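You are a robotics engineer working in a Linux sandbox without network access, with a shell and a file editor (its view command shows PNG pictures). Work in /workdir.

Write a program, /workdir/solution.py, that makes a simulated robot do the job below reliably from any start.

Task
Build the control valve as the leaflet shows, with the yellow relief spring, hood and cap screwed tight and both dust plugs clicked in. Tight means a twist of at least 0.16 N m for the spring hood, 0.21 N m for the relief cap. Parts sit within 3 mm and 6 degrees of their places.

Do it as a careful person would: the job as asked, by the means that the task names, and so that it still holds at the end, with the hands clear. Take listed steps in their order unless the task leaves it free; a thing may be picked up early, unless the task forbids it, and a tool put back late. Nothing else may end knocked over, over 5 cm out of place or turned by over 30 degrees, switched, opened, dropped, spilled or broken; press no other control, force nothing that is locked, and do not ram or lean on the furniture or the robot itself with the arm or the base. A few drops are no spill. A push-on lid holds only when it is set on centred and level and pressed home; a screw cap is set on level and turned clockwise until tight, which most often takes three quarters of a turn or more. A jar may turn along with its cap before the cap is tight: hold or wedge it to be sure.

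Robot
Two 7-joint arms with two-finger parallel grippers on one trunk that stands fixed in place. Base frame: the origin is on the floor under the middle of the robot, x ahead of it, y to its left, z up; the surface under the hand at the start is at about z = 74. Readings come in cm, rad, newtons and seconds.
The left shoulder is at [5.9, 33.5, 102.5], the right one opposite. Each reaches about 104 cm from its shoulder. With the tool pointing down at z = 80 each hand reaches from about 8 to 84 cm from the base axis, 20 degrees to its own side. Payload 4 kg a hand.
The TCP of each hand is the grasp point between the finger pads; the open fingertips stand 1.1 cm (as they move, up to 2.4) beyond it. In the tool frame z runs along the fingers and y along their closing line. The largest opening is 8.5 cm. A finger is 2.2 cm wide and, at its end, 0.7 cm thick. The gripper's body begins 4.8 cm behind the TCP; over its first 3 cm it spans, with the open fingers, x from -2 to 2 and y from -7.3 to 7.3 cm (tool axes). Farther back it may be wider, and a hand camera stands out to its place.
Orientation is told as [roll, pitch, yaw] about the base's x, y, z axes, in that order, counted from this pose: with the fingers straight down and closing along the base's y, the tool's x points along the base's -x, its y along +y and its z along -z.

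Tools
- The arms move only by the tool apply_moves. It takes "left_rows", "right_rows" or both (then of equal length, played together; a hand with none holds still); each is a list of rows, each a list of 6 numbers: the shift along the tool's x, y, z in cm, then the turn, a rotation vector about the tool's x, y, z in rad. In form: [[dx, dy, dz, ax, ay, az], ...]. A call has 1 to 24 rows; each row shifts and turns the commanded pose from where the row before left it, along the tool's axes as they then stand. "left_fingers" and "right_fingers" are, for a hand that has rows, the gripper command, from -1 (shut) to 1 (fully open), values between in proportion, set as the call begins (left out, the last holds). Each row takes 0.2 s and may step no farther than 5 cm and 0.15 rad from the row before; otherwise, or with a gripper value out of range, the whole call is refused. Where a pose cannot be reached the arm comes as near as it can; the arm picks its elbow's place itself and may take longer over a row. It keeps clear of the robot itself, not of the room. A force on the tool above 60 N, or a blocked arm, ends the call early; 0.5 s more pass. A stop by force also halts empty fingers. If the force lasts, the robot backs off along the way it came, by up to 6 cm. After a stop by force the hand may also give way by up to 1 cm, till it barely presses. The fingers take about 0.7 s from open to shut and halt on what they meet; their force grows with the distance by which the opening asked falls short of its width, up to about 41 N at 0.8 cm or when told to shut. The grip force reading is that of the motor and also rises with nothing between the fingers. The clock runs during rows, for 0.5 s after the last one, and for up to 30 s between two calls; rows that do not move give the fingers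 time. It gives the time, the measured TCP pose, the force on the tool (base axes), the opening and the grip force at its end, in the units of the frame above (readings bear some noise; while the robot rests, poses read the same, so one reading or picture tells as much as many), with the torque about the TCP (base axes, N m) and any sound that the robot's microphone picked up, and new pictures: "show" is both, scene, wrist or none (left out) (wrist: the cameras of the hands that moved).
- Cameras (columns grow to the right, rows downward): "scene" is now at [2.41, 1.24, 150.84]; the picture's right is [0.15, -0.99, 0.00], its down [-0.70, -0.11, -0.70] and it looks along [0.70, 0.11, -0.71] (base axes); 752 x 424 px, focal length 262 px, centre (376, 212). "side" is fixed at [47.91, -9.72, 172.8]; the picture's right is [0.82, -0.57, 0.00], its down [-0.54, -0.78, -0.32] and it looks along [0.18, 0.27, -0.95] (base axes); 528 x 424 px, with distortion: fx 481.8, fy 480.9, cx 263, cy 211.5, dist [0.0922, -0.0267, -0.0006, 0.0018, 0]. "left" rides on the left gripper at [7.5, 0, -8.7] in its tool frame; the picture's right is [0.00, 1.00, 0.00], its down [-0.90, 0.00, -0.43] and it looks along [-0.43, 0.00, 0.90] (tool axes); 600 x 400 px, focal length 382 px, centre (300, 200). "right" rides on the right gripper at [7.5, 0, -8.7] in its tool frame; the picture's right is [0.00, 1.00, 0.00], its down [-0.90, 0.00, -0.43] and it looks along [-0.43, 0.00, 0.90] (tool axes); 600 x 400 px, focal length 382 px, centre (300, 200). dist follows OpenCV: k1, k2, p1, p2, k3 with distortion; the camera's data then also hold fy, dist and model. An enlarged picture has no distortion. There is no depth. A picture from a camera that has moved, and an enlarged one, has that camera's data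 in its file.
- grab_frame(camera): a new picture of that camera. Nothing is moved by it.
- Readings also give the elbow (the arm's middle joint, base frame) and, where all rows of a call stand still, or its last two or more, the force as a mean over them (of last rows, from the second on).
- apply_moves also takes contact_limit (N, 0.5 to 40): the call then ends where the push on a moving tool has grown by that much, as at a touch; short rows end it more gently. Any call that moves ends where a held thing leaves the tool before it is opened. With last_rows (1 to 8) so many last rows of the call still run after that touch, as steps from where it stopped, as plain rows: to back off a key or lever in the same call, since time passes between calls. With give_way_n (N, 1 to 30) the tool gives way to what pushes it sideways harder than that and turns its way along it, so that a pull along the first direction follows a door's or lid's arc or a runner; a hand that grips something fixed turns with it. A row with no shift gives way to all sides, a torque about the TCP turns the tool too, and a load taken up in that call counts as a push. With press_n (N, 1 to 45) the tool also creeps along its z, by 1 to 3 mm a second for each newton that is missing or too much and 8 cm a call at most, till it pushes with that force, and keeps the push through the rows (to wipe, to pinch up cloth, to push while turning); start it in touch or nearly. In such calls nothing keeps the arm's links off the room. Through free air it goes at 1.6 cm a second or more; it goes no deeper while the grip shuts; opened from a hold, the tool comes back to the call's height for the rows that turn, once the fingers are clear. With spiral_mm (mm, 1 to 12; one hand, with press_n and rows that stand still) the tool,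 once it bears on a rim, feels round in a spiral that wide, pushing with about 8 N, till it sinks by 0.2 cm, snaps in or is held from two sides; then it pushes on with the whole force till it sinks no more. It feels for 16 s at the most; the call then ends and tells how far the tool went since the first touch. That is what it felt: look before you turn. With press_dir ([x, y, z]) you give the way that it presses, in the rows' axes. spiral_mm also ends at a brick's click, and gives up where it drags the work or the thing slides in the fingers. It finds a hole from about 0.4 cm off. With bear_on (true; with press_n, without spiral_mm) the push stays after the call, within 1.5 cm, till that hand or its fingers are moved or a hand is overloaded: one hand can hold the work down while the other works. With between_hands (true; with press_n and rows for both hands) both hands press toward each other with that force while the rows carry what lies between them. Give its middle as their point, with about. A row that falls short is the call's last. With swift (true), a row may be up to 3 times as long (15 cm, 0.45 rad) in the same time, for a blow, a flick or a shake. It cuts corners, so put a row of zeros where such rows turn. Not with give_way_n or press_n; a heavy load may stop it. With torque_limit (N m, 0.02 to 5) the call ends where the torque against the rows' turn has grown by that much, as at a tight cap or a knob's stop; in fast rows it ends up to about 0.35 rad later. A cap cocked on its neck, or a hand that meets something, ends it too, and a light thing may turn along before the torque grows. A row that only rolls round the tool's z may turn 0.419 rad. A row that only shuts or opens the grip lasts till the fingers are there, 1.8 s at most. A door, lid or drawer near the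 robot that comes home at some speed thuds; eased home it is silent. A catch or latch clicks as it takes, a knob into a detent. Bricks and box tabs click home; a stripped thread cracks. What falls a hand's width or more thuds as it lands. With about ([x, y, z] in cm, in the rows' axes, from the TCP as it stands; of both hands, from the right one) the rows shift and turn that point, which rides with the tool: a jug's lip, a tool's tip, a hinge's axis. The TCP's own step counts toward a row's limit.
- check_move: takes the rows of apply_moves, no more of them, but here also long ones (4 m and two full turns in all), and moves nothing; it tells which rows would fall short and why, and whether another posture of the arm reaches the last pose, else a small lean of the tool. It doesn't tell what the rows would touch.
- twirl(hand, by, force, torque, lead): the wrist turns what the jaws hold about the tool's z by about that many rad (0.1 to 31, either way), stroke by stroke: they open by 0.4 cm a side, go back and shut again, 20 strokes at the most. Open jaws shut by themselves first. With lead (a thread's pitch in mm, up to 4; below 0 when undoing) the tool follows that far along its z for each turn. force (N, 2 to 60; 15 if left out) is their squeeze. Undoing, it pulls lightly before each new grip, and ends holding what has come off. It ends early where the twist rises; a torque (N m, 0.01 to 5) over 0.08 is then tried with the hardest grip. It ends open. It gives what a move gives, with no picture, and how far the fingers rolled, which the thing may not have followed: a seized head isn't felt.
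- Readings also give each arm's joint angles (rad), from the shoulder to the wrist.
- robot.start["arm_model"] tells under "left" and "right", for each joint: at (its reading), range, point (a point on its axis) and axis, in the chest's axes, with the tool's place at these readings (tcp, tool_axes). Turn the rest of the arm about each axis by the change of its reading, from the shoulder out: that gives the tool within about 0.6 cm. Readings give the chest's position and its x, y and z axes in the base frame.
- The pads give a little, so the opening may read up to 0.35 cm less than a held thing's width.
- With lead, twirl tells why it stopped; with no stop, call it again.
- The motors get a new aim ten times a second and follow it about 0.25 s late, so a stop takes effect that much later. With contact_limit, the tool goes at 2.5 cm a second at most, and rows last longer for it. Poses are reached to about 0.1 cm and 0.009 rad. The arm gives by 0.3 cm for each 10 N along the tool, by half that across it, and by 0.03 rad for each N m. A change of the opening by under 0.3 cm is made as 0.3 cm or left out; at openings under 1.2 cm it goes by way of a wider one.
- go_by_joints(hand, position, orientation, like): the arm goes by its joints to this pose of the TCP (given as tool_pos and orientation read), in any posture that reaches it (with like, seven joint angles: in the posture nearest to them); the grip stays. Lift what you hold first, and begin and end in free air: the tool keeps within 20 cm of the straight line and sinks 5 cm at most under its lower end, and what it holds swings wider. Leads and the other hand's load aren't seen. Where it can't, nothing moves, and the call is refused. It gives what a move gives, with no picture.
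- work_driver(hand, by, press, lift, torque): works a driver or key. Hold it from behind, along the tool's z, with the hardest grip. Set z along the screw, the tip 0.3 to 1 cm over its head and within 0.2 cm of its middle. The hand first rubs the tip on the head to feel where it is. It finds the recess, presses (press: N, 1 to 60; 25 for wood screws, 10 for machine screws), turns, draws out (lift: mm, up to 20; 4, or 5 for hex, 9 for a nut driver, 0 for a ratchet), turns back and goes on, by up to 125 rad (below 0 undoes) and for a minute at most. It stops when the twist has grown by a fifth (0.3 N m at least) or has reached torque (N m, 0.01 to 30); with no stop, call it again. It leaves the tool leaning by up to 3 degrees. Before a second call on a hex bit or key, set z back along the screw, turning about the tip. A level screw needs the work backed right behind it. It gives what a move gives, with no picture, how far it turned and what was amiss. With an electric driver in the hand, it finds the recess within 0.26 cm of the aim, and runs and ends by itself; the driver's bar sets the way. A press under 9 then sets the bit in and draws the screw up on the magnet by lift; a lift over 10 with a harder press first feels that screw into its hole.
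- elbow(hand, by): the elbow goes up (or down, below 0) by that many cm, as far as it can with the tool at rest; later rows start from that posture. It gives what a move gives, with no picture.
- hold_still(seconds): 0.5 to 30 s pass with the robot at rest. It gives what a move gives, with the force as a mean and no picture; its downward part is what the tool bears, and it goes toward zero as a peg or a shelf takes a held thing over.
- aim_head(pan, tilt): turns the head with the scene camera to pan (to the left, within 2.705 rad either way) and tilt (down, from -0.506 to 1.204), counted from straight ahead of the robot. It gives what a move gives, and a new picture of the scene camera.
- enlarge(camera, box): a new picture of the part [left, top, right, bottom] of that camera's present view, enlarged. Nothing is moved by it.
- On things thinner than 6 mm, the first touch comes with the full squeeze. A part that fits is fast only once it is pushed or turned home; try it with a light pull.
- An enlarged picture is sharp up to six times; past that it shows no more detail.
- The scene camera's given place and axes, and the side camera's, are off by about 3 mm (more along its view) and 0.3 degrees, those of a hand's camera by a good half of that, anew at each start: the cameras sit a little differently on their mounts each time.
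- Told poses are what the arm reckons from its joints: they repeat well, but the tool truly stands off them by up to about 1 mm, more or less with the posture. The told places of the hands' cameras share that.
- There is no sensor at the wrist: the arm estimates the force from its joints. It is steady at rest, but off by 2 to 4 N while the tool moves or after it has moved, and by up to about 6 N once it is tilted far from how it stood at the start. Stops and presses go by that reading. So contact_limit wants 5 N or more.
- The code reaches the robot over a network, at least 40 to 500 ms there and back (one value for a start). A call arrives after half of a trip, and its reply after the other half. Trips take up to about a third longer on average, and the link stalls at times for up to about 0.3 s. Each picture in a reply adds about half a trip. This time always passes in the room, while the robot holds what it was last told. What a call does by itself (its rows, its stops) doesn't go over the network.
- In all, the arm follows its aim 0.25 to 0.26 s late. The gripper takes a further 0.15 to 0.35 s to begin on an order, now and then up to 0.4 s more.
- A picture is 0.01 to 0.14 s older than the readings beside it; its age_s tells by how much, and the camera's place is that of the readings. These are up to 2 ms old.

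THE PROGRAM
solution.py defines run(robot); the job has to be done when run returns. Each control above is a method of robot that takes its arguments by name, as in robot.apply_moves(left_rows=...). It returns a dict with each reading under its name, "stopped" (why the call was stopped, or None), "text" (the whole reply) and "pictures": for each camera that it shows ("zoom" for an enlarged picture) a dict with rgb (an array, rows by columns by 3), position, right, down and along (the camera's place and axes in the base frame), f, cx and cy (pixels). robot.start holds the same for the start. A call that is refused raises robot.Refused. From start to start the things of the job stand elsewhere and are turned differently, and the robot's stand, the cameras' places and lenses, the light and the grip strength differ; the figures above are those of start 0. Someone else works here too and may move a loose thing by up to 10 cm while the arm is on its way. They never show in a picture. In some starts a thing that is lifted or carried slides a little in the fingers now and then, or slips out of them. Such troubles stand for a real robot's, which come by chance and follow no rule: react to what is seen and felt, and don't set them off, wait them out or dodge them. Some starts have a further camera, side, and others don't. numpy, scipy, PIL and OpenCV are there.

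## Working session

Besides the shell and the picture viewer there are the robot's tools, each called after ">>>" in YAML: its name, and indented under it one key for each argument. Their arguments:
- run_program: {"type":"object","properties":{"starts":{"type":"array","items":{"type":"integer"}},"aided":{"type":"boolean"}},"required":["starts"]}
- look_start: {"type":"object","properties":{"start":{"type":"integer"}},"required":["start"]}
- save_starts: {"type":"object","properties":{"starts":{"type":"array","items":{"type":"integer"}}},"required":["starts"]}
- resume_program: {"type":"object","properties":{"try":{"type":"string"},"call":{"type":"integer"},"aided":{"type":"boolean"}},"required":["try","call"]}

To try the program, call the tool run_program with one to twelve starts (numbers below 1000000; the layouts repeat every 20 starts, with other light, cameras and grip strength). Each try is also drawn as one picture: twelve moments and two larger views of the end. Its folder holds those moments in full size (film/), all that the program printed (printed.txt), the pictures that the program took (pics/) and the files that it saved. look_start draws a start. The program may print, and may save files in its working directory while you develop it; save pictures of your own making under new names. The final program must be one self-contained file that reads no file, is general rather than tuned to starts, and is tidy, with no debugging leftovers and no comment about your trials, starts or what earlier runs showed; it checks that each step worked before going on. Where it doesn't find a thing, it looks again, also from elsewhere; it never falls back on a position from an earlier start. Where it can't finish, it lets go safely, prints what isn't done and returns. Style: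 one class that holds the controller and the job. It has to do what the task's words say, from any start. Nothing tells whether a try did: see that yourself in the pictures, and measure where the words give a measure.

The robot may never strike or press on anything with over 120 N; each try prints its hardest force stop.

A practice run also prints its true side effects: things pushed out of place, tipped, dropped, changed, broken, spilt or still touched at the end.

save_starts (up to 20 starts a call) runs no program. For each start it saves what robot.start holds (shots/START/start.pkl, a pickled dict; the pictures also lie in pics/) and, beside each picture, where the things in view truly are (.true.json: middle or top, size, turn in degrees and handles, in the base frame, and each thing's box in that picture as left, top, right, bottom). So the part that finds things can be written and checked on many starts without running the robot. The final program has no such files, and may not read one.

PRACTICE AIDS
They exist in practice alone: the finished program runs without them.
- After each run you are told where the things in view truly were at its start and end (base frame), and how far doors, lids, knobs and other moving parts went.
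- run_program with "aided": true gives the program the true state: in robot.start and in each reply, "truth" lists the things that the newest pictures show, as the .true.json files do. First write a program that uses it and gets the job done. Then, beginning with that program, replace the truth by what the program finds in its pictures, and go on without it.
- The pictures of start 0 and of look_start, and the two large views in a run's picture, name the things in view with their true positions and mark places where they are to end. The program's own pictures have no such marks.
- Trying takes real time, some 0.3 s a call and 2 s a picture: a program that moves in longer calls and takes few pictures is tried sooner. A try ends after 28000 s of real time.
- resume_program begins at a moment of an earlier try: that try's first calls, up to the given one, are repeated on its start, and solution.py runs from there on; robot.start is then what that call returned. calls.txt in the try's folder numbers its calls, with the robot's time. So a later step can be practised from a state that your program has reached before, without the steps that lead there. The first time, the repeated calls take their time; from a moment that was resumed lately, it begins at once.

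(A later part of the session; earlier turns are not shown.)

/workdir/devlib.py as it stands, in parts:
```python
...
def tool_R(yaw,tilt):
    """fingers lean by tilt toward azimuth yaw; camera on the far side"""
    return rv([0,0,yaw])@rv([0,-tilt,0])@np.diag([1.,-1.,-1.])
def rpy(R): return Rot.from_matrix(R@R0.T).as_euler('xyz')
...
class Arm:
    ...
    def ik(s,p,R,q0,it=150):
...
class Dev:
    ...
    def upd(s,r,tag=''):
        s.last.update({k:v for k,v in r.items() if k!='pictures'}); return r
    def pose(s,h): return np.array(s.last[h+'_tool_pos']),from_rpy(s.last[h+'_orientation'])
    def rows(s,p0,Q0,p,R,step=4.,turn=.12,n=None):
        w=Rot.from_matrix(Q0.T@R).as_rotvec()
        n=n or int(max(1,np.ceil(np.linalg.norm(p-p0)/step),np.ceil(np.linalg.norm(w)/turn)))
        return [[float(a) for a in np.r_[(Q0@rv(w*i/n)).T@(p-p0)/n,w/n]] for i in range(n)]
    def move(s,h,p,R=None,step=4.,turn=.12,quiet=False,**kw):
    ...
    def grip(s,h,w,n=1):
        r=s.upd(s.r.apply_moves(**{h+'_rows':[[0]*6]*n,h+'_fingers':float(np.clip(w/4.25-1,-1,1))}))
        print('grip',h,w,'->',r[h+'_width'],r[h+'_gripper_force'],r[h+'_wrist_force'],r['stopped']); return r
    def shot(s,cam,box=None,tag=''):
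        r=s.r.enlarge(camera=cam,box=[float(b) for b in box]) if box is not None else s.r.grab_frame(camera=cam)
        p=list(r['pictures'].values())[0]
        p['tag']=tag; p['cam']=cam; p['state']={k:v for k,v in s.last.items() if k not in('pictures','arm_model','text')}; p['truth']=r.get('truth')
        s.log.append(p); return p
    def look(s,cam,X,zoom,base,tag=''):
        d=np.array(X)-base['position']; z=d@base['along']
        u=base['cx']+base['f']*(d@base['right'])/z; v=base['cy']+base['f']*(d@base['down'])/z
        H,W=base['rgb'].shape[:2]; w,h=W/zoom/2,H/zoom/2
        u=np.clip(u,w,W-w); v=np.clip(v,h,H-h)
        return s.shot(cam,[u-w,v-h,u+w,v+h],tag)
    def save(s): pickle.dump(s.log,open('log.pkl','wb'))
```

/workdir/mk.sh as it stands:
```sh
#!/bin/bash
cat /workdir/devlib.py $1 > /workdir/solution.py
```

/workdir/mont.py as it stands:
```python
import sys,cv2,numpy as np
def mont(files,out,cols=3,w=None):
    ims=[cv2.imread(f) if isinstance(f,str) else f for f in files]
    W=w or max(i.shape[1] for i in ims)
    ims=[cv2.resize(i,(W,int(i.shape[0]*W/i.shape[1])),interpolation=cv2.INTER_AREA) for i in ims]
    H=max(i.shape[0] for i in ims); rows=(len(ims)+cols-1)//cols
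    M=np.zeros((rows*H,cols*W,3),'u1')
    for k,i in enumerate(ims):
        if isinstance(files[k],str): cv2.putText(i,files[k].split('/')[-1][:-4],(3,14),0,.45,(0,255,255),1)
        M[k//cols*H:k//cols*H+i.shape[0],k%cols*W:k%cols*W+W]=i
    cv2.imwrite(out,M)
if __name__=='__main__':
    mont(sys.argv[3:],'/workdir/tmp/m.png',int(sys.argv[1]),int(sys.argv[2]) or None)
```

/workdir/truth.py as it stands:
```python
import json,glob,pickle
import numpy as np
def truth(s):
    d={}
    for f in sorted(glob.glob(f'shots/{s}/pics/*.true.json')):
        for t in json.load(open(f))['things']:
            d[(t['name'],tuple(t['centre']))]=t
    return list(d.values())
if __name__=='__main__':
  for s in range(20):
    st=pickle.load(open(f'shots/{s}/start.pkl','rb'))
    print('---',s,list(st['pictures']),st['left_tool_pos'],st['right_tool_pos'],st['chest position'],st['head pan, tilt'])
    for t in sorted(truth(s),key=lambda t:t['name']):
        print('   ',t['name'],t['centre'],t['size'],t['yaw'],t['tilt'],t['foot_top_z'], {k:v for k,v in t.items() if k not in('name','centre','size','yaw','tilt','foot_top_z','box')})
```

View /workdir/tmp/m.png

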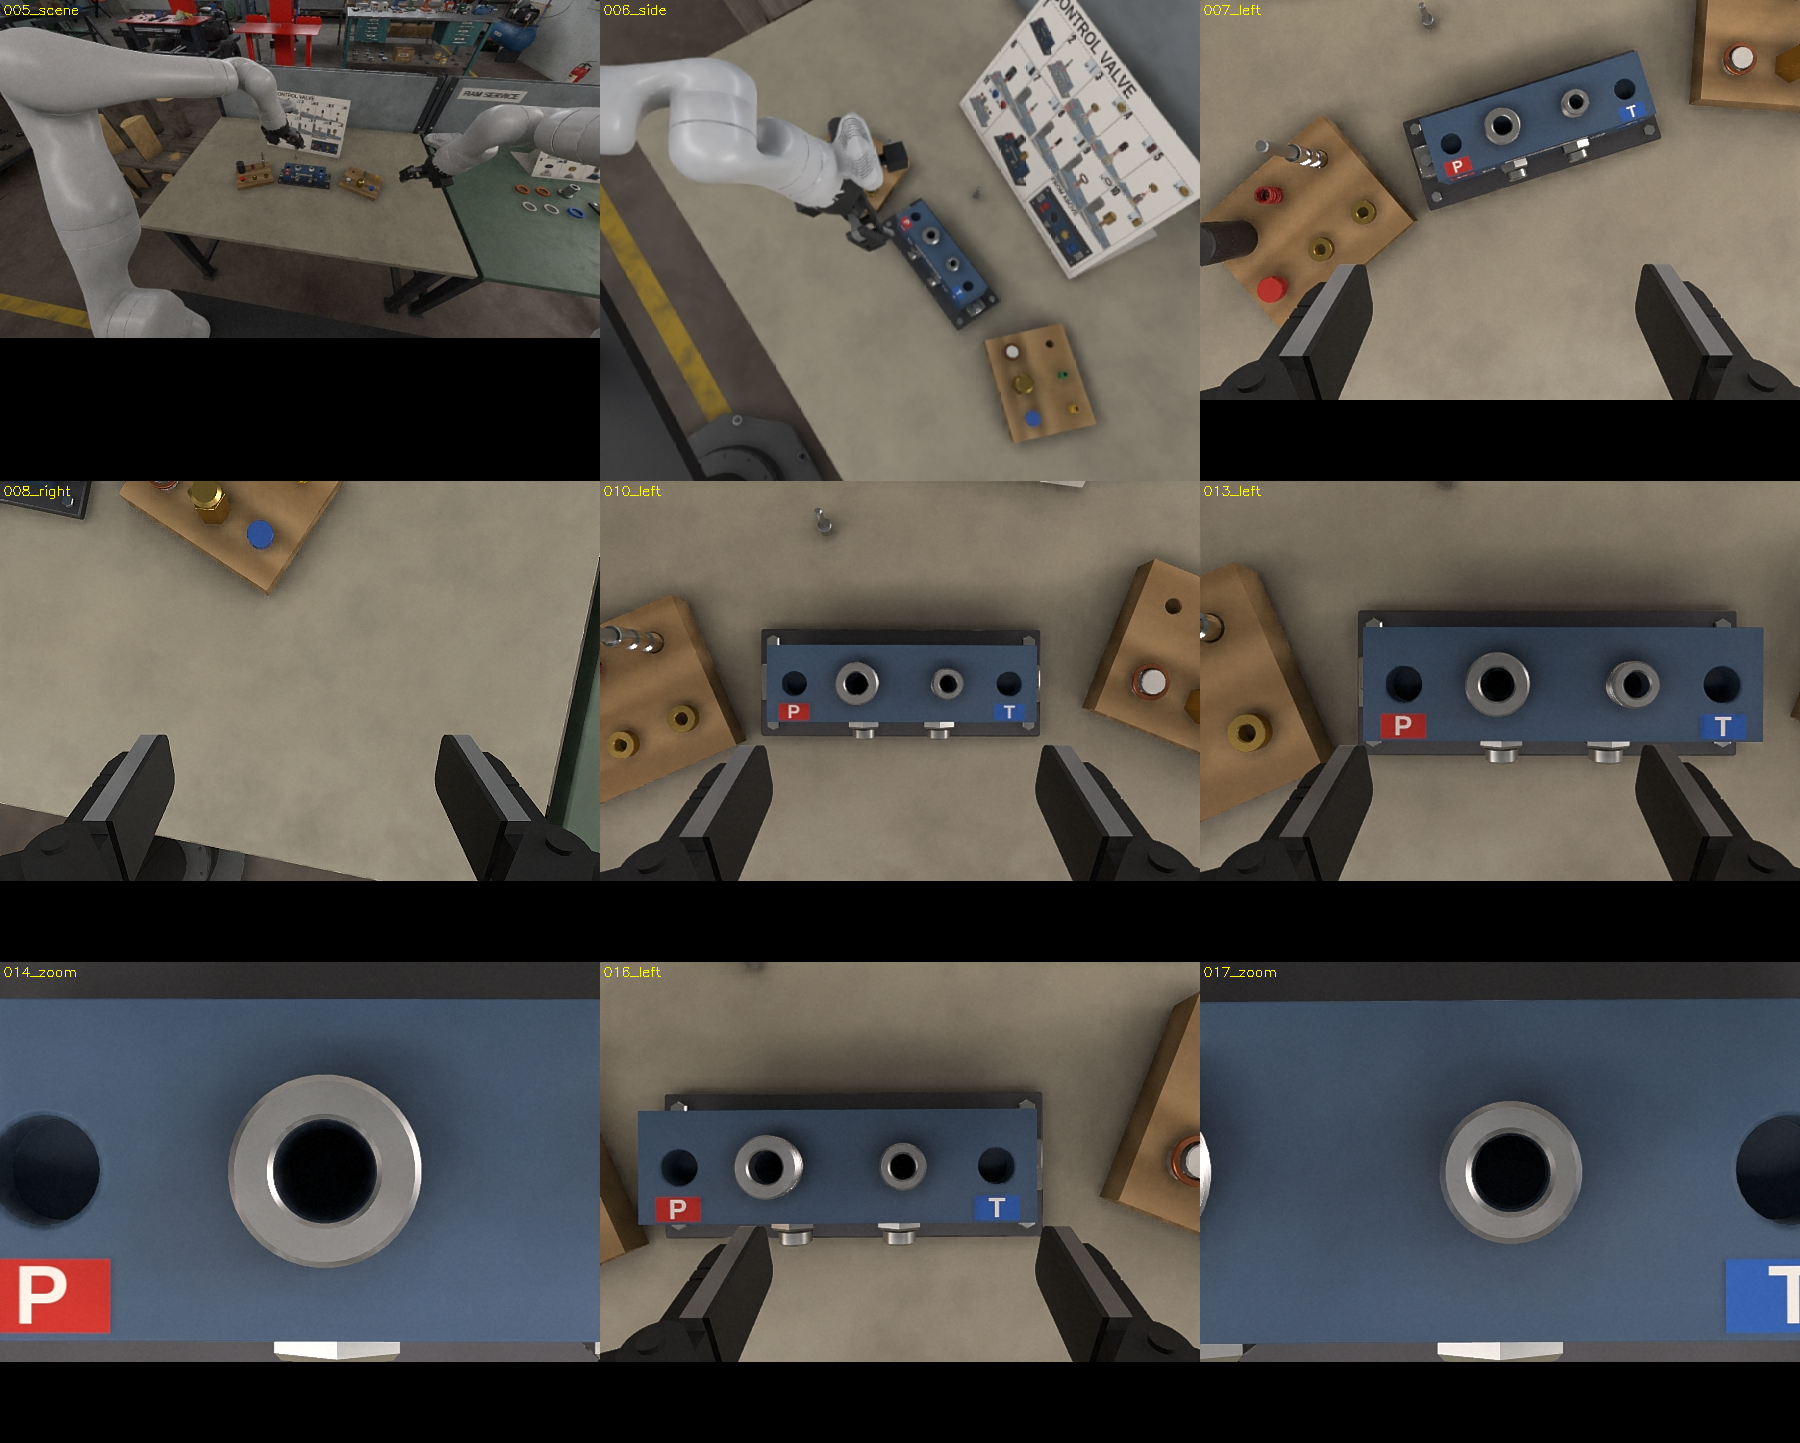

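```bash
cd /workdir && cat > exp/e2.py <<'EOF'
def run(robot):
    d=Dev(robot); st=robot.start
    A={h:Arm(st,h) for h in('left','right')}
    # camera on the near side, leaning
    flip=np.diag([-1.,-1.,1.])
    R=tool_R(-0.1,np.radians(45))@flip
    d.move('left',[62,16,100],R); b=d.shot('left',tag='leaf')
    for y in(26,13,0):
        for z in(94,85):
            d.look('left',[97+(z-85)*.6,y,z],4,b,'leaf')
    R=tool_R(0.42,np.radians(42))@flip
    d.move('left',[55,28,95],R)
    d.move('left',[56,28,87],R); b=d.shot('left',tag='sb')
    for X in([74.4,31.1,81],[68,28.3,77],[72.2,36.2,77.6],[69.2,41,79.3],[63.6,38.5,77.3]):
        d.look('left',X,4.5 if X[2]<79 else 2.2,b,'sb')
    d.move('left',[52,24,95],R)
    R=tool_R(-0.38,np.radians(42))@flip
    d.move('right',[52,-15,98],R)
    d.move('right',[57,-12,87],R); b=d.shot('right',tag='rb')
    for X in([71.1,-10.8,77.3],[69.1,-15.9,78.2],[67.1,-21,77.3],[73.6,-23.6,77.9]):
        d.look('right',X,5,b,'rb')
    d.move('right',[50,-20,100],R)
    R=tool_R(0,np.radians(42))@flip
    d.move('left',[58,10,92],R); 
    d.move('left',[58,10,88],R); b=d.shot('left',tag='body')
    d.look('left',[70,13.3,82],5,b,'body'); d.look('left',[70,6.7,82],5,b,'body')
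    d.move('left',[70,16,95],R); d.move('left',[77,17,88],R); b=d.shot('left',tag='poppet')
    d.look('left',[84.9,16.8,76.1],5,b,'poppet')
    d.move('left',[60,20,98],R)
    for k in range(3):
        r=d.upd(robot.apply_moves(left_rows=[[0]*6])); print(r['left_tool_pos'],r['left_orientation'])
    for k in range(6):
        r=d.upd(robot.apply_moves(left_rows=[[0,0.03,0,0,0,0]])); print(r['left_tool_pos'],r['left_orientation'])
    for k in range(6):
        r=d.upd(robot.apply_moves(left_rows=[[0,-0.03,0,0,0,0]])); print(r['left_tool_pos'],r['left_orientation'])
    for k in range(8):
        r=d.upd(robot.apply_moves(left_rows=[[0,2*(-1)**k,0,0,0,0]])); print(r['left_tool_pos'],r['left_orientation'],r['left_wrist_force'],r['left_moment'])
    print(r['text'])
    d.save()
EOF
./mk.sh exp/e2.py; python3 mont.py 3 500 $(ls runs/003_start0/pics/*.png | grep -v 000_ | tail -5)
```

```text
(no output)
```

View /workdir/tmp/m.png

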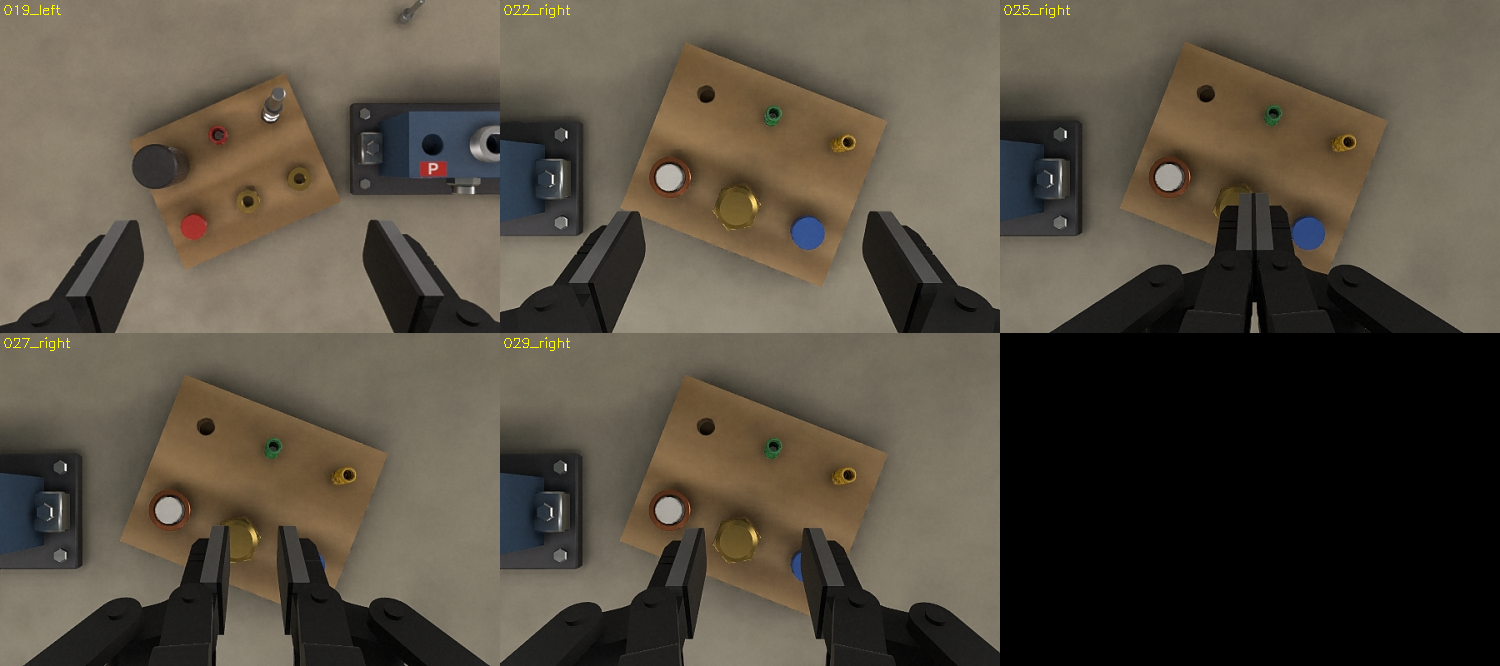

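>>> run_program:
  starts: [0]
  aided: true

```text
start 0: the program ran to its end; ended at 46 s after 58 calls; force stops 0; side effects: none; picture: runs/004_start0/film.png
truly, at the start (base frame, cm): valve spool middle [74.4, 31.1, 80.0], turned -66.0 degrees; spring collar middle [68.0, 28.3, 76.8], turned -66.0 degrees; centring spring middle [72.2, 36.2, 77.6], turned -66.0 degrees; spring collar middle [65.8, 33.4, 76.8], turned -66.0 degrees; relief poppet middle [84.9, 16.8, 76.1], turned -176.0 degrees; yellow relief spring middle [73.6, -23.6, 77.9], turned -112.0 degrees; copper washer middle [71.1, -10.8, 77.3], turned -112.0 degrees; spring hood middle [69.2, 41.0, 79.3], turned -66.0 degrees; relief cap middle [69.1, -15.9, 78.2], turned -112.0 degrees; red dust plug middle [63.6, 38.5, 77.3], turned -66.0 degrees; blue dust plug middle [67.1, -21.0, 77.3], turned -112.0 degrees; relief parts board middle [72.1, -17.1, 75.9], turned -112.0 degrees; green relief spring middle [75.6, -18.5, 77.9], turned -112.0 degrees
truly, at the end (base frame, cm): valve spool middle [74.4, 31.1, 80.0], turned -66.0 degrees; spring collar middle [68.0, 28.3, 76.8], turned -66.0 degrees; centring spring middle [72.2, 36.2, 77.6], turned -66.0 degrees; spring collar middle [65.8, 33.4, 76.8], turned -66.0 degrees; relief poppet middle [84.9, 16.8, 76.1], turned -176.0 degrees; yellow relief spring middle [73.6, -23.6, 77.9], turned -112.0 degrees; copper washer middle [71.1, -10.8, 77.3], turned -112.0 degrees; spring hood middle [69.2, 41.0, 79.3], turned -66.0 degrees; relief cap middle [69.1, -15.9, 78.2], turned -112.0 degrees; red dust plug middle [63.6, 38.5, 77.3], turned -66.0 degrees; blue dust plug middle [67.1, -21.0, 77.3], turned -112.0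 degrees; spool parts board middle [68.7, 34.7, 75.8], turned -66.0 degrees; relief parts board middle [72.1, -17.1, 75.9], turned -112.0 degrees; green relief spring middle [75.6, -18.5, 77.9], turned -112.0 degrees; leaflet middle [101.1, 13.1, 87.3], turned -98.0 degrees
0.32] q [0.12, 0.599, -0.375, 1.689, 1.248, 0.468, 1.735] t 22.1
move left [77. 17. 88.] err [0.03 0.04 0.1 ] [0.004 0.    0.003] F [-1.2, 1.0, 2.2] M [-0.02, 0.02, 0.08] q [0.141, 0.808, -0.284, 1.522, 1.36, 0.394, 1.682] t 23.5
move left [60. 20. 98.] err [-0.14 -0.05 -0.03] [ 0.    -0.007  0.002] F [-3.3, -0.9, 1.7] M [0.14, -0.2, 0.32] q [0.126, 0.332, -0.314, 2.014, 1.318, 0.372, 1.587] t 25.9
[59.91, 19.94, 97.91] [0.002, -0.738, 0.002]
[59.91, 19.94, 97.91] [0.002, -0.738, 0.002]
[59.91, 19.94, 97.92] [0.002, -0.738, 0.002]
[59.91, 19.94, 97.91] [0.002, -0.738, 0.002]
[59.9, 20.07, 97.92] [0.002, -0.738, 0.002]
[59.9, 20.05, 97.93] [0.002, -0.738, 0.002]
[59.9, 20.05, 97.92] [0.002, -0.738, 0.002]
[59.88, 20.18, 97.92] [0.002, -0.738, 0.002]
[59.87, 20.17, 97.94] [0.002, -0.738, 0.002]
[59.87, 20.16, 97.93] [0.002, -0.738, 0.002]
[59.87, 20.16, 97.93] [0.002, -0.738, 0.002]
[59.9, 20.05, 97.95] [0.002, -0.738, 0.002]
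[59.9, 20.06, 97.96] [0.002, -0.738, 0.002]
[59.9, 20.06, 97.96] [0.002, -0.738, 0.002]
[59.93, 19.93, 97.93] [0.002, -0.738, 0.0]
[59.85, 21.98, 97.88] [0.002, -0.737, 0.0] [-2.8, 0.2, 0.8] [0.09, -0.22, 0.34]
[59.96, 19.97, 97.94] [0.002, -0.738, 0.002] [-4.0, -1.3, 3.2] [0.21, 0.08, 0.43]
[59.89, 21.95, 97.91] [0.002, -0.737, 0.0] [-1.9, -0.2, 3.1] [0.15, 0.11, 0.24]
[59.9, 20.01, 97.92] [0.002, -0.738, 0.002] [-1.2, 0.6, 1.9] [0.01, 0.13, 0.15]
[59.94, 21.97, 97.93] [0.0, -0.737, -0.002] [-1.6, 0.3, 1.2] [0.06, 0.01, 0.12]
[59.9, 19.97, 97.95] [0.002, -0.737, 0.0] [-1.7, -0.6, 2.2] [0.09, 0.19, 0.27]
[59.87, 21.92, 97.93] [0.0, -0.737, -0.002] [-1.4, 0.0, 1.1] [0.11, -0.15, 0.08]
[59.89, 20.01, 97.89] [0.002, -0.737, 0.0] [-0.6, 0.8, -0.1] [0.0, 0.09, 0.21]
t: 46.3
left_tool_pos: [59.89, 20.01, 97.89]
left_orientation: [0.002, -0.737, 0.0]
left_wrist_force: [-0.6, 0.8, -0.1]
left_moment: [0.0, 0.09, 0.21]
left_width: 8.53
left_gripper_force: 0.0
left_joint angles: [0.126, 0.333, -0.314, 2.014, 1.316, 0.372, 1.59]
left_elbow: [19.5, 31.89, 142.3]
right_tool_pos: [49.96, -20.0, 100.04]
right_orientation: [0.002, -0.733, -0.379]
right_wrist_force: [-0.5, -2.0, 0.8]
right_moment: [0.4, -0.22, 0.2]
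right_width: 8.53
right_gripper_force: 0.1
right_joint angles: [0.744, 0.201, 0.061, 2.087, 1.025, 0.738, 1.328]
right_elbow: [12.61, -27.68, 143.7]
left joints allow a turn about the tool's z of: [1.396, -6.283]
chest position: [0.01, 0.02, 102.49]
chest axes: [[1.0, 0.0, 0.0], [0.0, 1.0, 0.0], [0.0, 0.0, 1.0]]
head pan, tilt: [0.154, 0.791]
```

```bash
cd /workdir && ls runs/004_start0/pics/*.png | grep -v 000_ | tr '\n' ' '; python3 mont.py 3 600 $(ls runs/004_start0/pics/*.png | grep -v 000_ | sed -n 2,7p); cp tmp/m.png tmp/m1.png;  python3 mont.py 3 600 $(ls runs/004_start0/pics/*zoom.png | grep -v 000_ | sed -n 7,18p)
```

```text
runs/004_start0/pics/002_left.png runs/004_start0/pics/003_zoom.png runs/004_start0/pics/004_zoom.png runs/004_start0/pics/005_zoom.png runs/004_start0/pics/006_zoom.png runs/004_start0/pics/007_zoom.png runs/004_start0/pics/008_zoom.png runs/004_start0/pics/012_left.png runs/004_start0/pics/013_zoom.png runs/004_start0/pics/014_zoom.png runs/004_start0/pics/015_zoom.png runs/004_start0/pics/016_zoom.png runs/004_start0/pics/017_zoom.png runs/004_start0/pics/022_right.png runs/004_start0/pics/023_zoom.png runs/004_start0/pics/024_zoom.png runs/004_start0/pics/025_zoom.png runs/004_start0/pics/026_zoom.png runs/004_start0/pics/031_left.png runs/004_start0/pics/032_zoom.png runs/004_start0/pics/033_zoom.png runs/004_start0/pics/037_left.png runs/004_start0/pics/038_zoom.png 
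```

View /workdir/tmp/m1.png

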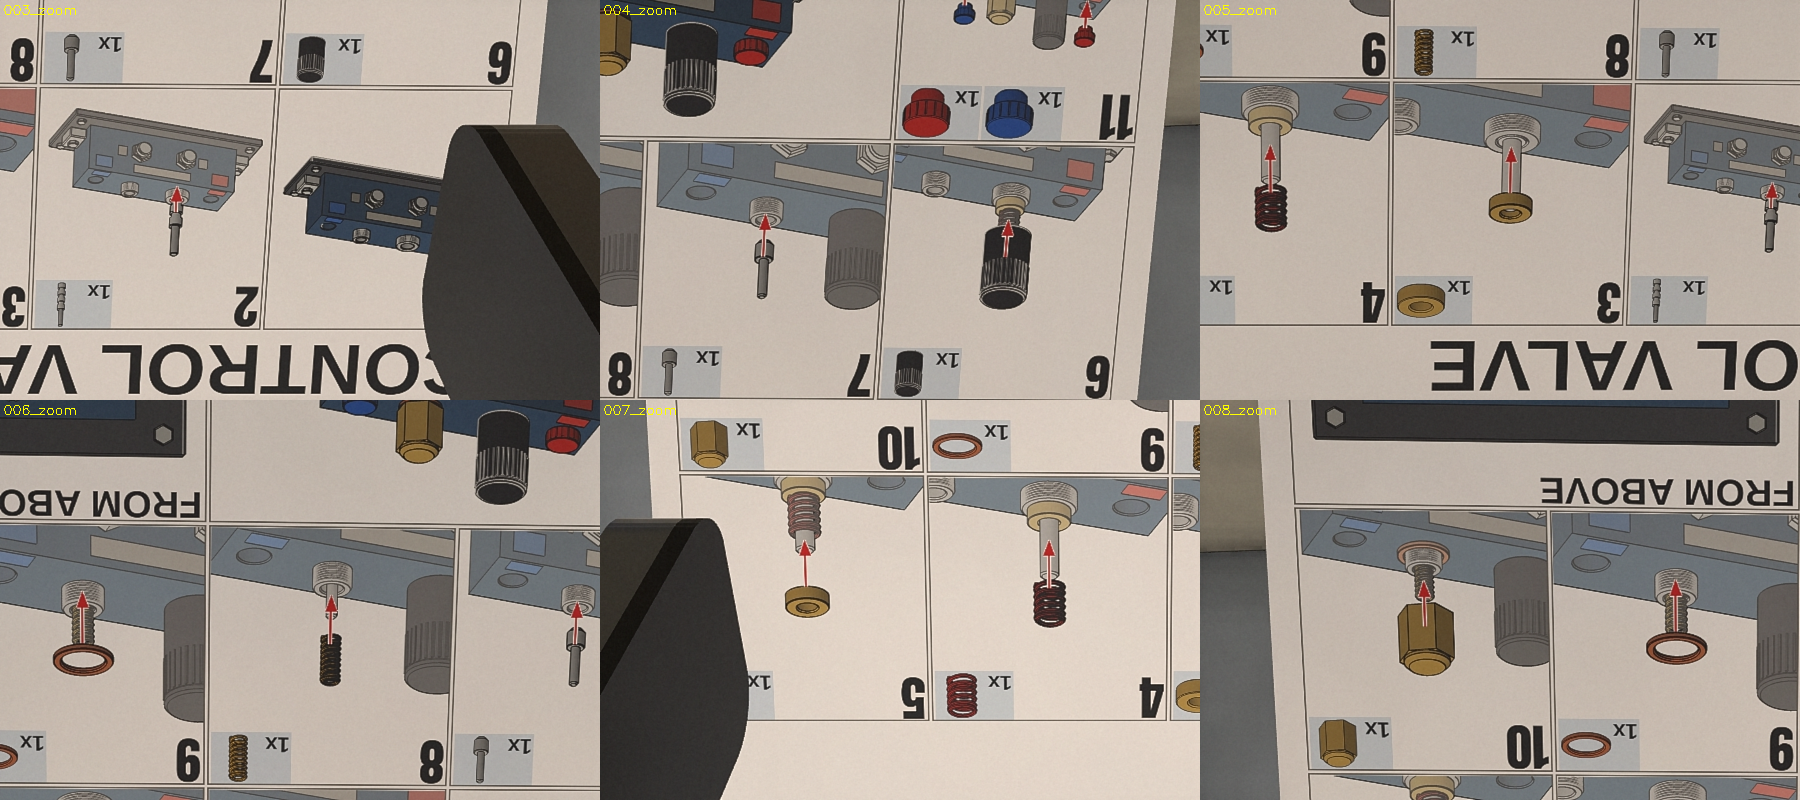

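View /workdir/tmp/m.png

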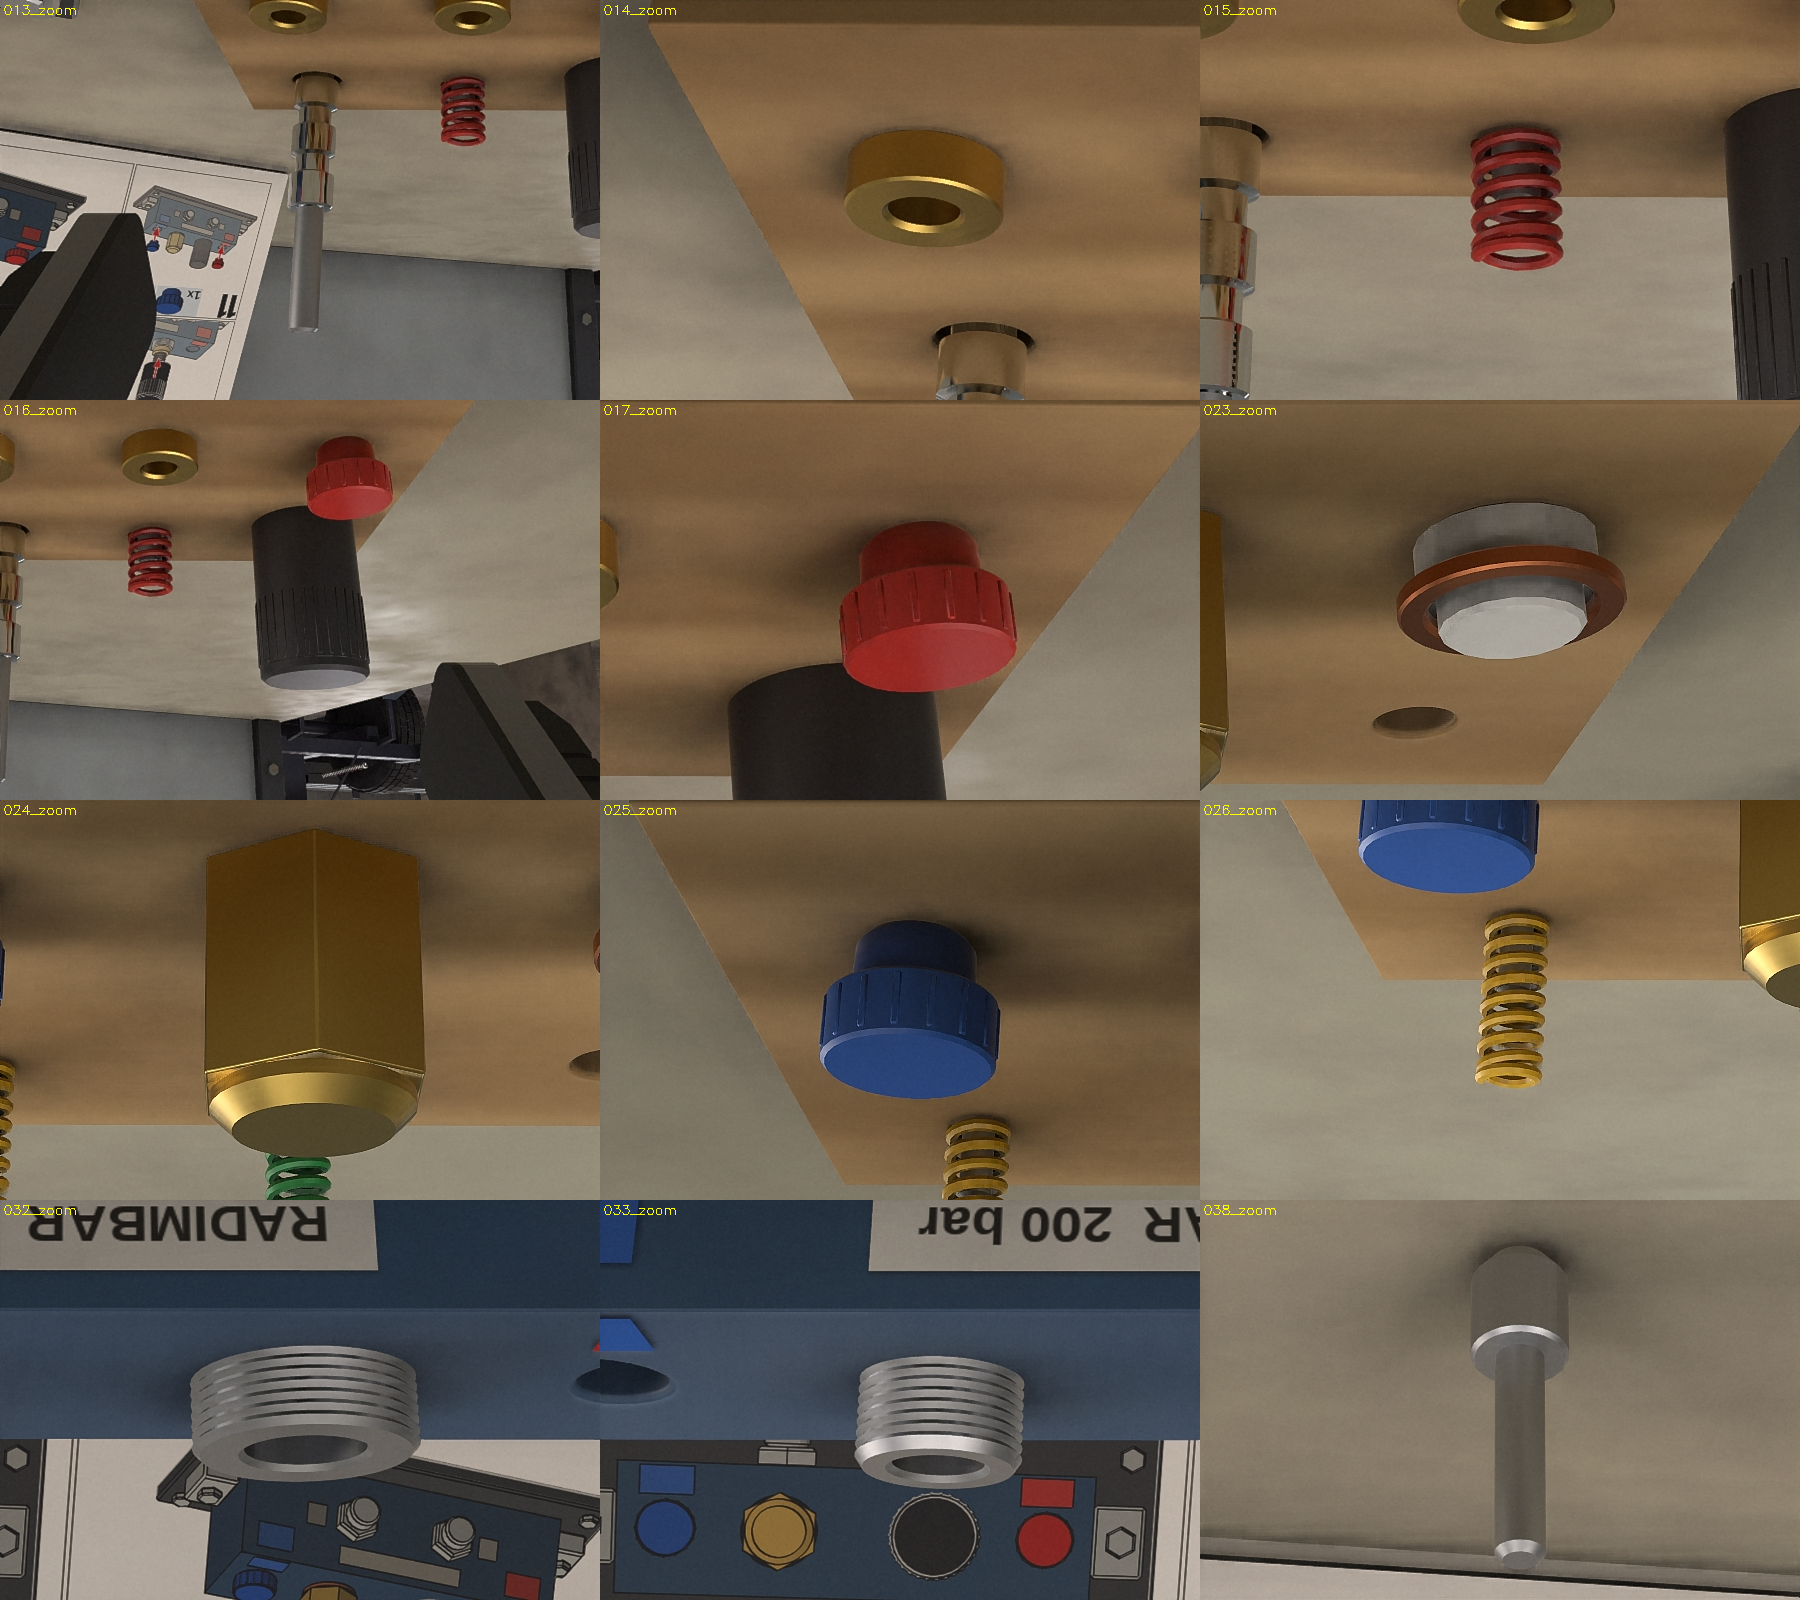

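```bash
cd /workdir && cat > vis.py <<'EOF'
import numpy as np,cv2,pickle,json
from scipy.spatial.transform import Rotation as Rot
def proj(p,X):
    d=np.asarray(X)-p['position']; z=d@p['along']
    return p['cx']+p['f']*(d@p['right'])/z, p['cy']+p['f']*(d@p['down'])/z
def ray(p,u,v):
    return np.array(p['along'])+np.array(p['right'])*(u-p['cx'])/p['f']+np.array(p['down'])*(v-p['cy'])/p['f']
def at_z(p,u,v,z):
    r=ray(p,u,v); return p['position']+r*(z-p['position'][2])/r[2]
def plane(p,O,A,B,a,b):
    X=O+a[None,:,None]*A+b[:,None,None]*B
    u,v=proj(p,X)
    return cv2.remap(p['rgb'],(u-.5).astype('f4'),(v-.5).astype('f4'),cv2.INTER_CUBIC)
def load(f):
    p={k:(np.array(v) if isinstance(v,list) else v) for k,v in json.load(open(f[:-4]+'.json')).items()}
    p['rgb']=cv2.imread(f)[...,::-1].copy(); return p
EOF
cat > tmp/prof.py <<'EOF'
import sys; sys.path.insert(0,'.')
from vis import *
P='runs/004_start0/pics/'
def side(f,xy,z0,z1,w,s):
    p=load(P+f+'.png'); O=np.r_[xy,0.]; d=O-p['position']; d[2]=0; d/=np.linalg.norm(d); A=np.array([d[1],-d[0],0])
    a=np.arange(-w,w,1/s); b=np.arange(z1,z0,-1/s)
    im=plane(p,O,A,np.array([0,0,1.]),a,b); im=np.ascontiguousarray((255*(im/255.)**.7).astype('u1'))
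    for z in np.arange(np.ceil(z0*2)/2,z1,.5):
        y=int(round((z1-z)*s)); cv2.line(im,(0,y),(14,y),(255,0,255),1); cv2.line(im,(im.shape[1]-14,y),(im.shape[1],y),(255,0,255),1)
        cv2.putText(im,f'{z:g}',(0,y-2),0,.33,(0,255,255),1)
    return im
ims=[side('013_zoom',[74.4,31.1],75.8,85.8,1.5,100),side('016_zoom',[69.2,41],75.5,85.5,2.5,100),
 np.vstack([side('038_zoom',[84.9,16.8],73.6,78.6,2.2,100),side('024_zoom',[69.1,-15.9],75.6,80.6,2.2,100)]),
 np.vstack([side('023_zoom',[71.1,-10.8],75.6,78.6,2,100),side('025_zoom',[67.1,-21],75.8,78.8,2,100),side('026_zoom',[73.6,-23.6],75.9,79.9,2,100)])]
H=min(i.shape[0] for i in ims)
cv2.imwrite('tmp/m.png',np.hstack([i[:H] for i in ims])[...,::-1])
EOF
python3 tmp/prof.py
cat > tmp/tri.py <<'EOF'
import sys; sys.path.insert(0,'.')
from vis import *
from scipy.optimize import least_squares
A='runs/003_start0/pics/';B='runs/004_start0/pics/'
def tri(obs):
    M=np.zeros((3,3));b=np.zeros(3)
    for f,u,v in obs:
        p=load(f+'.png'); r=ray(p,u,v); r/=np.linalg.norm(r); N=np.eye(3)-np.outer(r,r); M+=N; b+=N@p['position']
    return np.linalg.solve(M,b)
print('spool neck',tri([(A+'014_zoom',325,209),(B+'032_zoom',305,252),(A+'016_left',165,205),(A+'007_left',302,126)]))
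print('relief neck',tri([(A+'017_zoom',311,210),(B+'033_zoom',338,264),(A+'013_left',437,203),(A+'007_left',376,102)]))
for f,c in((A+'014_zoom',(325,209)),(A+'017_zoom',(311,210))):
    p=load(f+'.png'); print(p['position'],p['f'])
    pol=cv2.warpPolar(p['rgb'].astype('f4'),(440,360),(c[0]-.5,c[1]-.5),110,cv2.INTER_CUBIC)
    g=np.linalg.norm(np.diff(pol,axis=1),axis=2).mean(0)
    print([(round((i+.5)/4/p['f']*(p['position'][2]-82.2)*2,2),round(float(g[i]),1)) for i in range(3,435) if g[i]==g[i-3:i+4].max() and g[i]>1.2])
p=load(A+'013_left.png')
for n,(u,v) in dict(P=(204,203),T=(522,203),c1=(163,146),c2=(563,146),c3=(563,260),Pl0=(180,232),Pl1=(227,257),Tl0=(501,233),Tl1=(547,257)).items(): print(n,at_z(p,u,v,81.0).round(2))
for n,(u,v) in dict(pl0=(159,129),pl1=(536,129),pl2=(536,273)).items(): print(n,at_z(p,u,v,75.0).round(2))
print('P',tri([(A+'013_left',204,203),(A+'016_left',79,205),(B+'033_zoom',22,180)]),'T',tri([(A+'013_left',522,203),(A+'016_left',396,203)]))
EOF
python3 tmp/tri.py
```

```text
spool neck [70.78934764 13.05907271 82.41320229]
relief neck [70.8420533   6.70969103 82.67127749]
[ 71.13  12.78 100.01] 1146.5
[(np.float64(1.32), 1.2), (np.float64(1.45), 1.6), (np.float64(1.54), 5.8), (np.float64(1.62), 32.9), (np.float64(1.8), 12.7), (np.float64(2.81), 10.7), (np.float64(3.0), 25.8)]
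[ 71.13   6.64 100.04] 1146.5
[(np.float64(1.15), 5.3), (np.float64(1.23), 28.5), (np.float64(1.41), 11.5), (np.float64(2.03), 9.3), (np.float64(2.22), 12.8)]
P [70.85 17.57 81.  ]
T [70.93  1.76 81.  ]
c1 [73.67 19.61 81.  ]
c2 [73.77 -0.25 81.  ]
c3 [68.1 -0.3 81. ]
Pl0 [69.4  18.76 81.  ]
Pl1 [68.16 16.41 81.  ]
Tl0 [69.43  2.79 81.  ]
Tl1 [68.25  0.5  81.  ]
pl0 [75.58 22.04 75.  ]
pl1 [75.7  -2.58 75.  ]
pl2 [66.29 -2.67 75.  ]
P [69.40466133 11.47143821 85.61907876] T [70.91474013  1.95625946 81.33412417]
```

View /workdir/tmp/m.png

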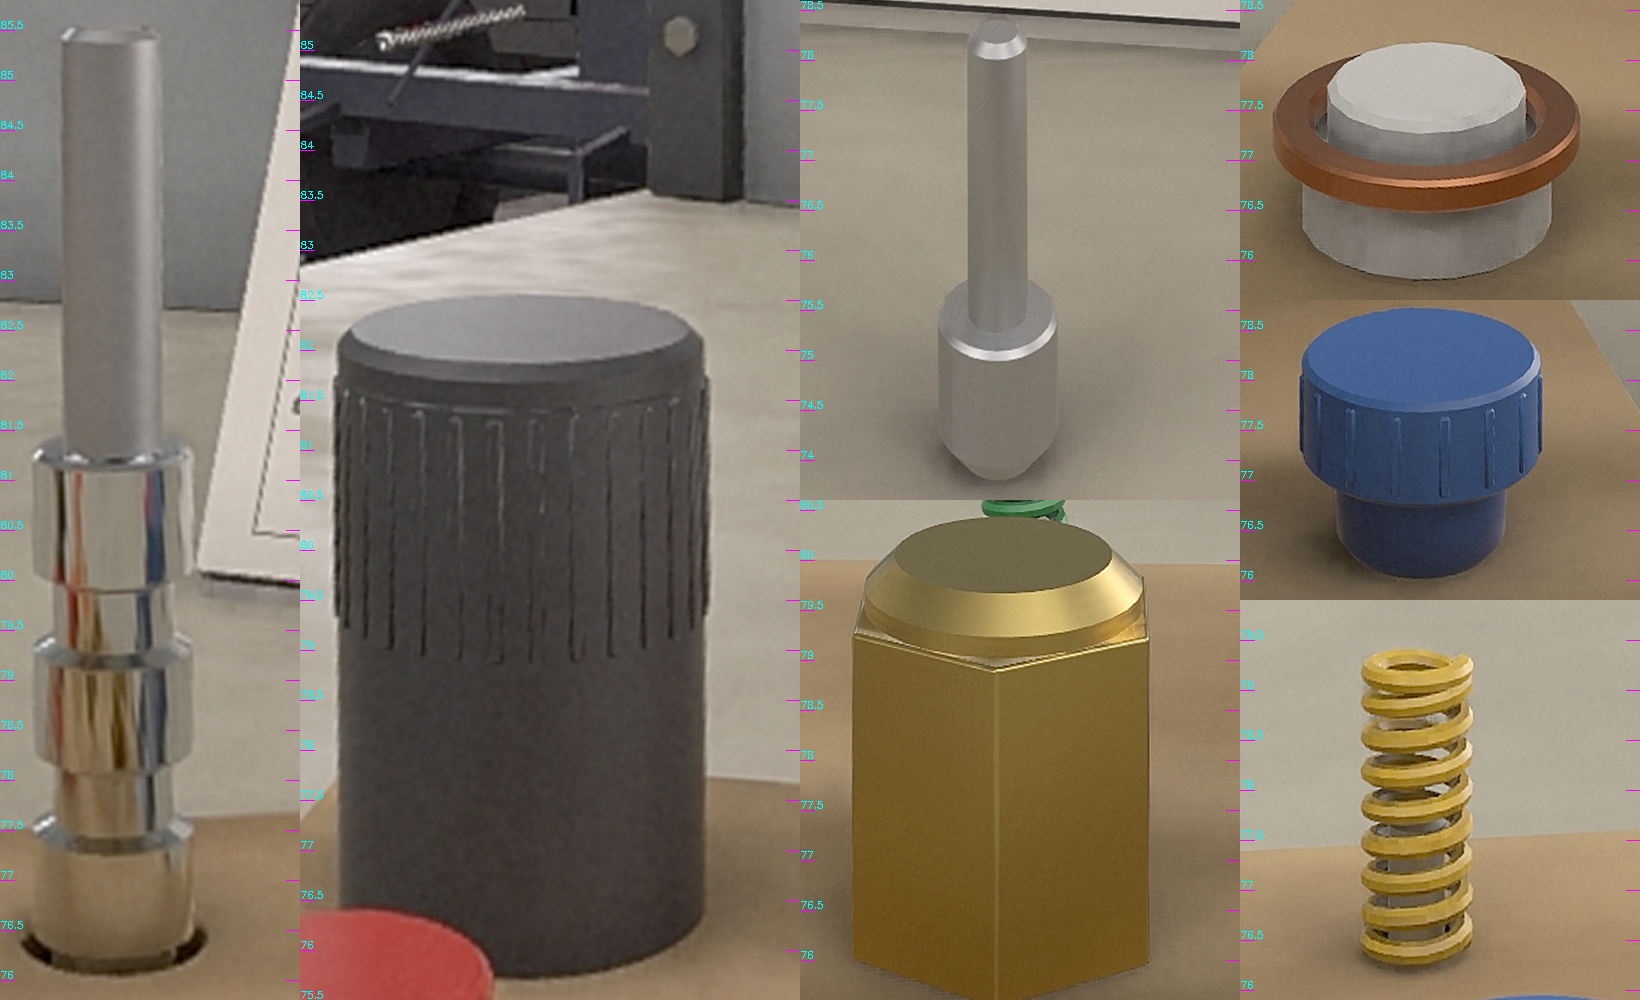

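```bash
cd /workdir
cat > exp/e3.py <<'EOF'
def run(robot):
    d=Dev(robot); st=robot.start
    A={h:Arm(st,h) for h in('left','right')}
    for h,p,yaw,t in(('right',[52,-22,92],np.pi/2,70),('left',[56,8,86],0,0)):
        R=tool_R(yaw,np.radians(t)); q0=np.array(st[h+'_joint angles']); q0[6]-=np.pi
        if h=='right': R=tool_R(1.1,np.radians(50))@np.diag([-1.,-1,1]); p=[49,-10,88]; q0[6]+=np.pi
        q,e=A[h].ik(np.array(p,float),R,q0); print(q,e)
        r=d.upd(robot.go_by_joints(hand=h,position=p,orientation=[float(a) for a in rpy(R)],like=[float(a) for a in q]))
    d.move('right',[49,-10,88],tool_R(1.1,np.radians(70))@np.diag([-1.,-1,1]))
    for w in(8.5,3,0):
        d.grip('left',w); b=d.shot('left'); d.shot('right')
        d.look('left',np.array([56,8+w/2,85.5]),2.5,b)
    d.move('left',[56,8,86],tool_R(1.1,0)); d.grip('left',3); d.shot('right')
    d.move('left',[56,8,86],tool_R(1.1-np.pi/2,0)); d.shot('right')
    for t in (0,20,35):
        d.move('left',[56,8,79],tool_R(0,np.radians(t))); d.grip('left',1.0)
        print(d.last['left_wrist_force'])
        d.move('left',[56,8,77.4])
        r=d.move('left',[56,8,75.5],step=.1,contact_limit=6)
        r=d.upd(robot.hold_still(seconds=.5)); print('touch',t,r['left_tool_pos'],r['left_wrist_force'])
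        p0,Q=d.pose('left'); r=d.upd(robot.apply_moves(left_rows=d.rows(p0,Q,p0+[0,0,2],Q))); print('up2',r['left_tool_pos'],r['left_wrist_force'])
    d.save()
EOF
./mk.sh exp/e3.py
```

```text
(no output)
```

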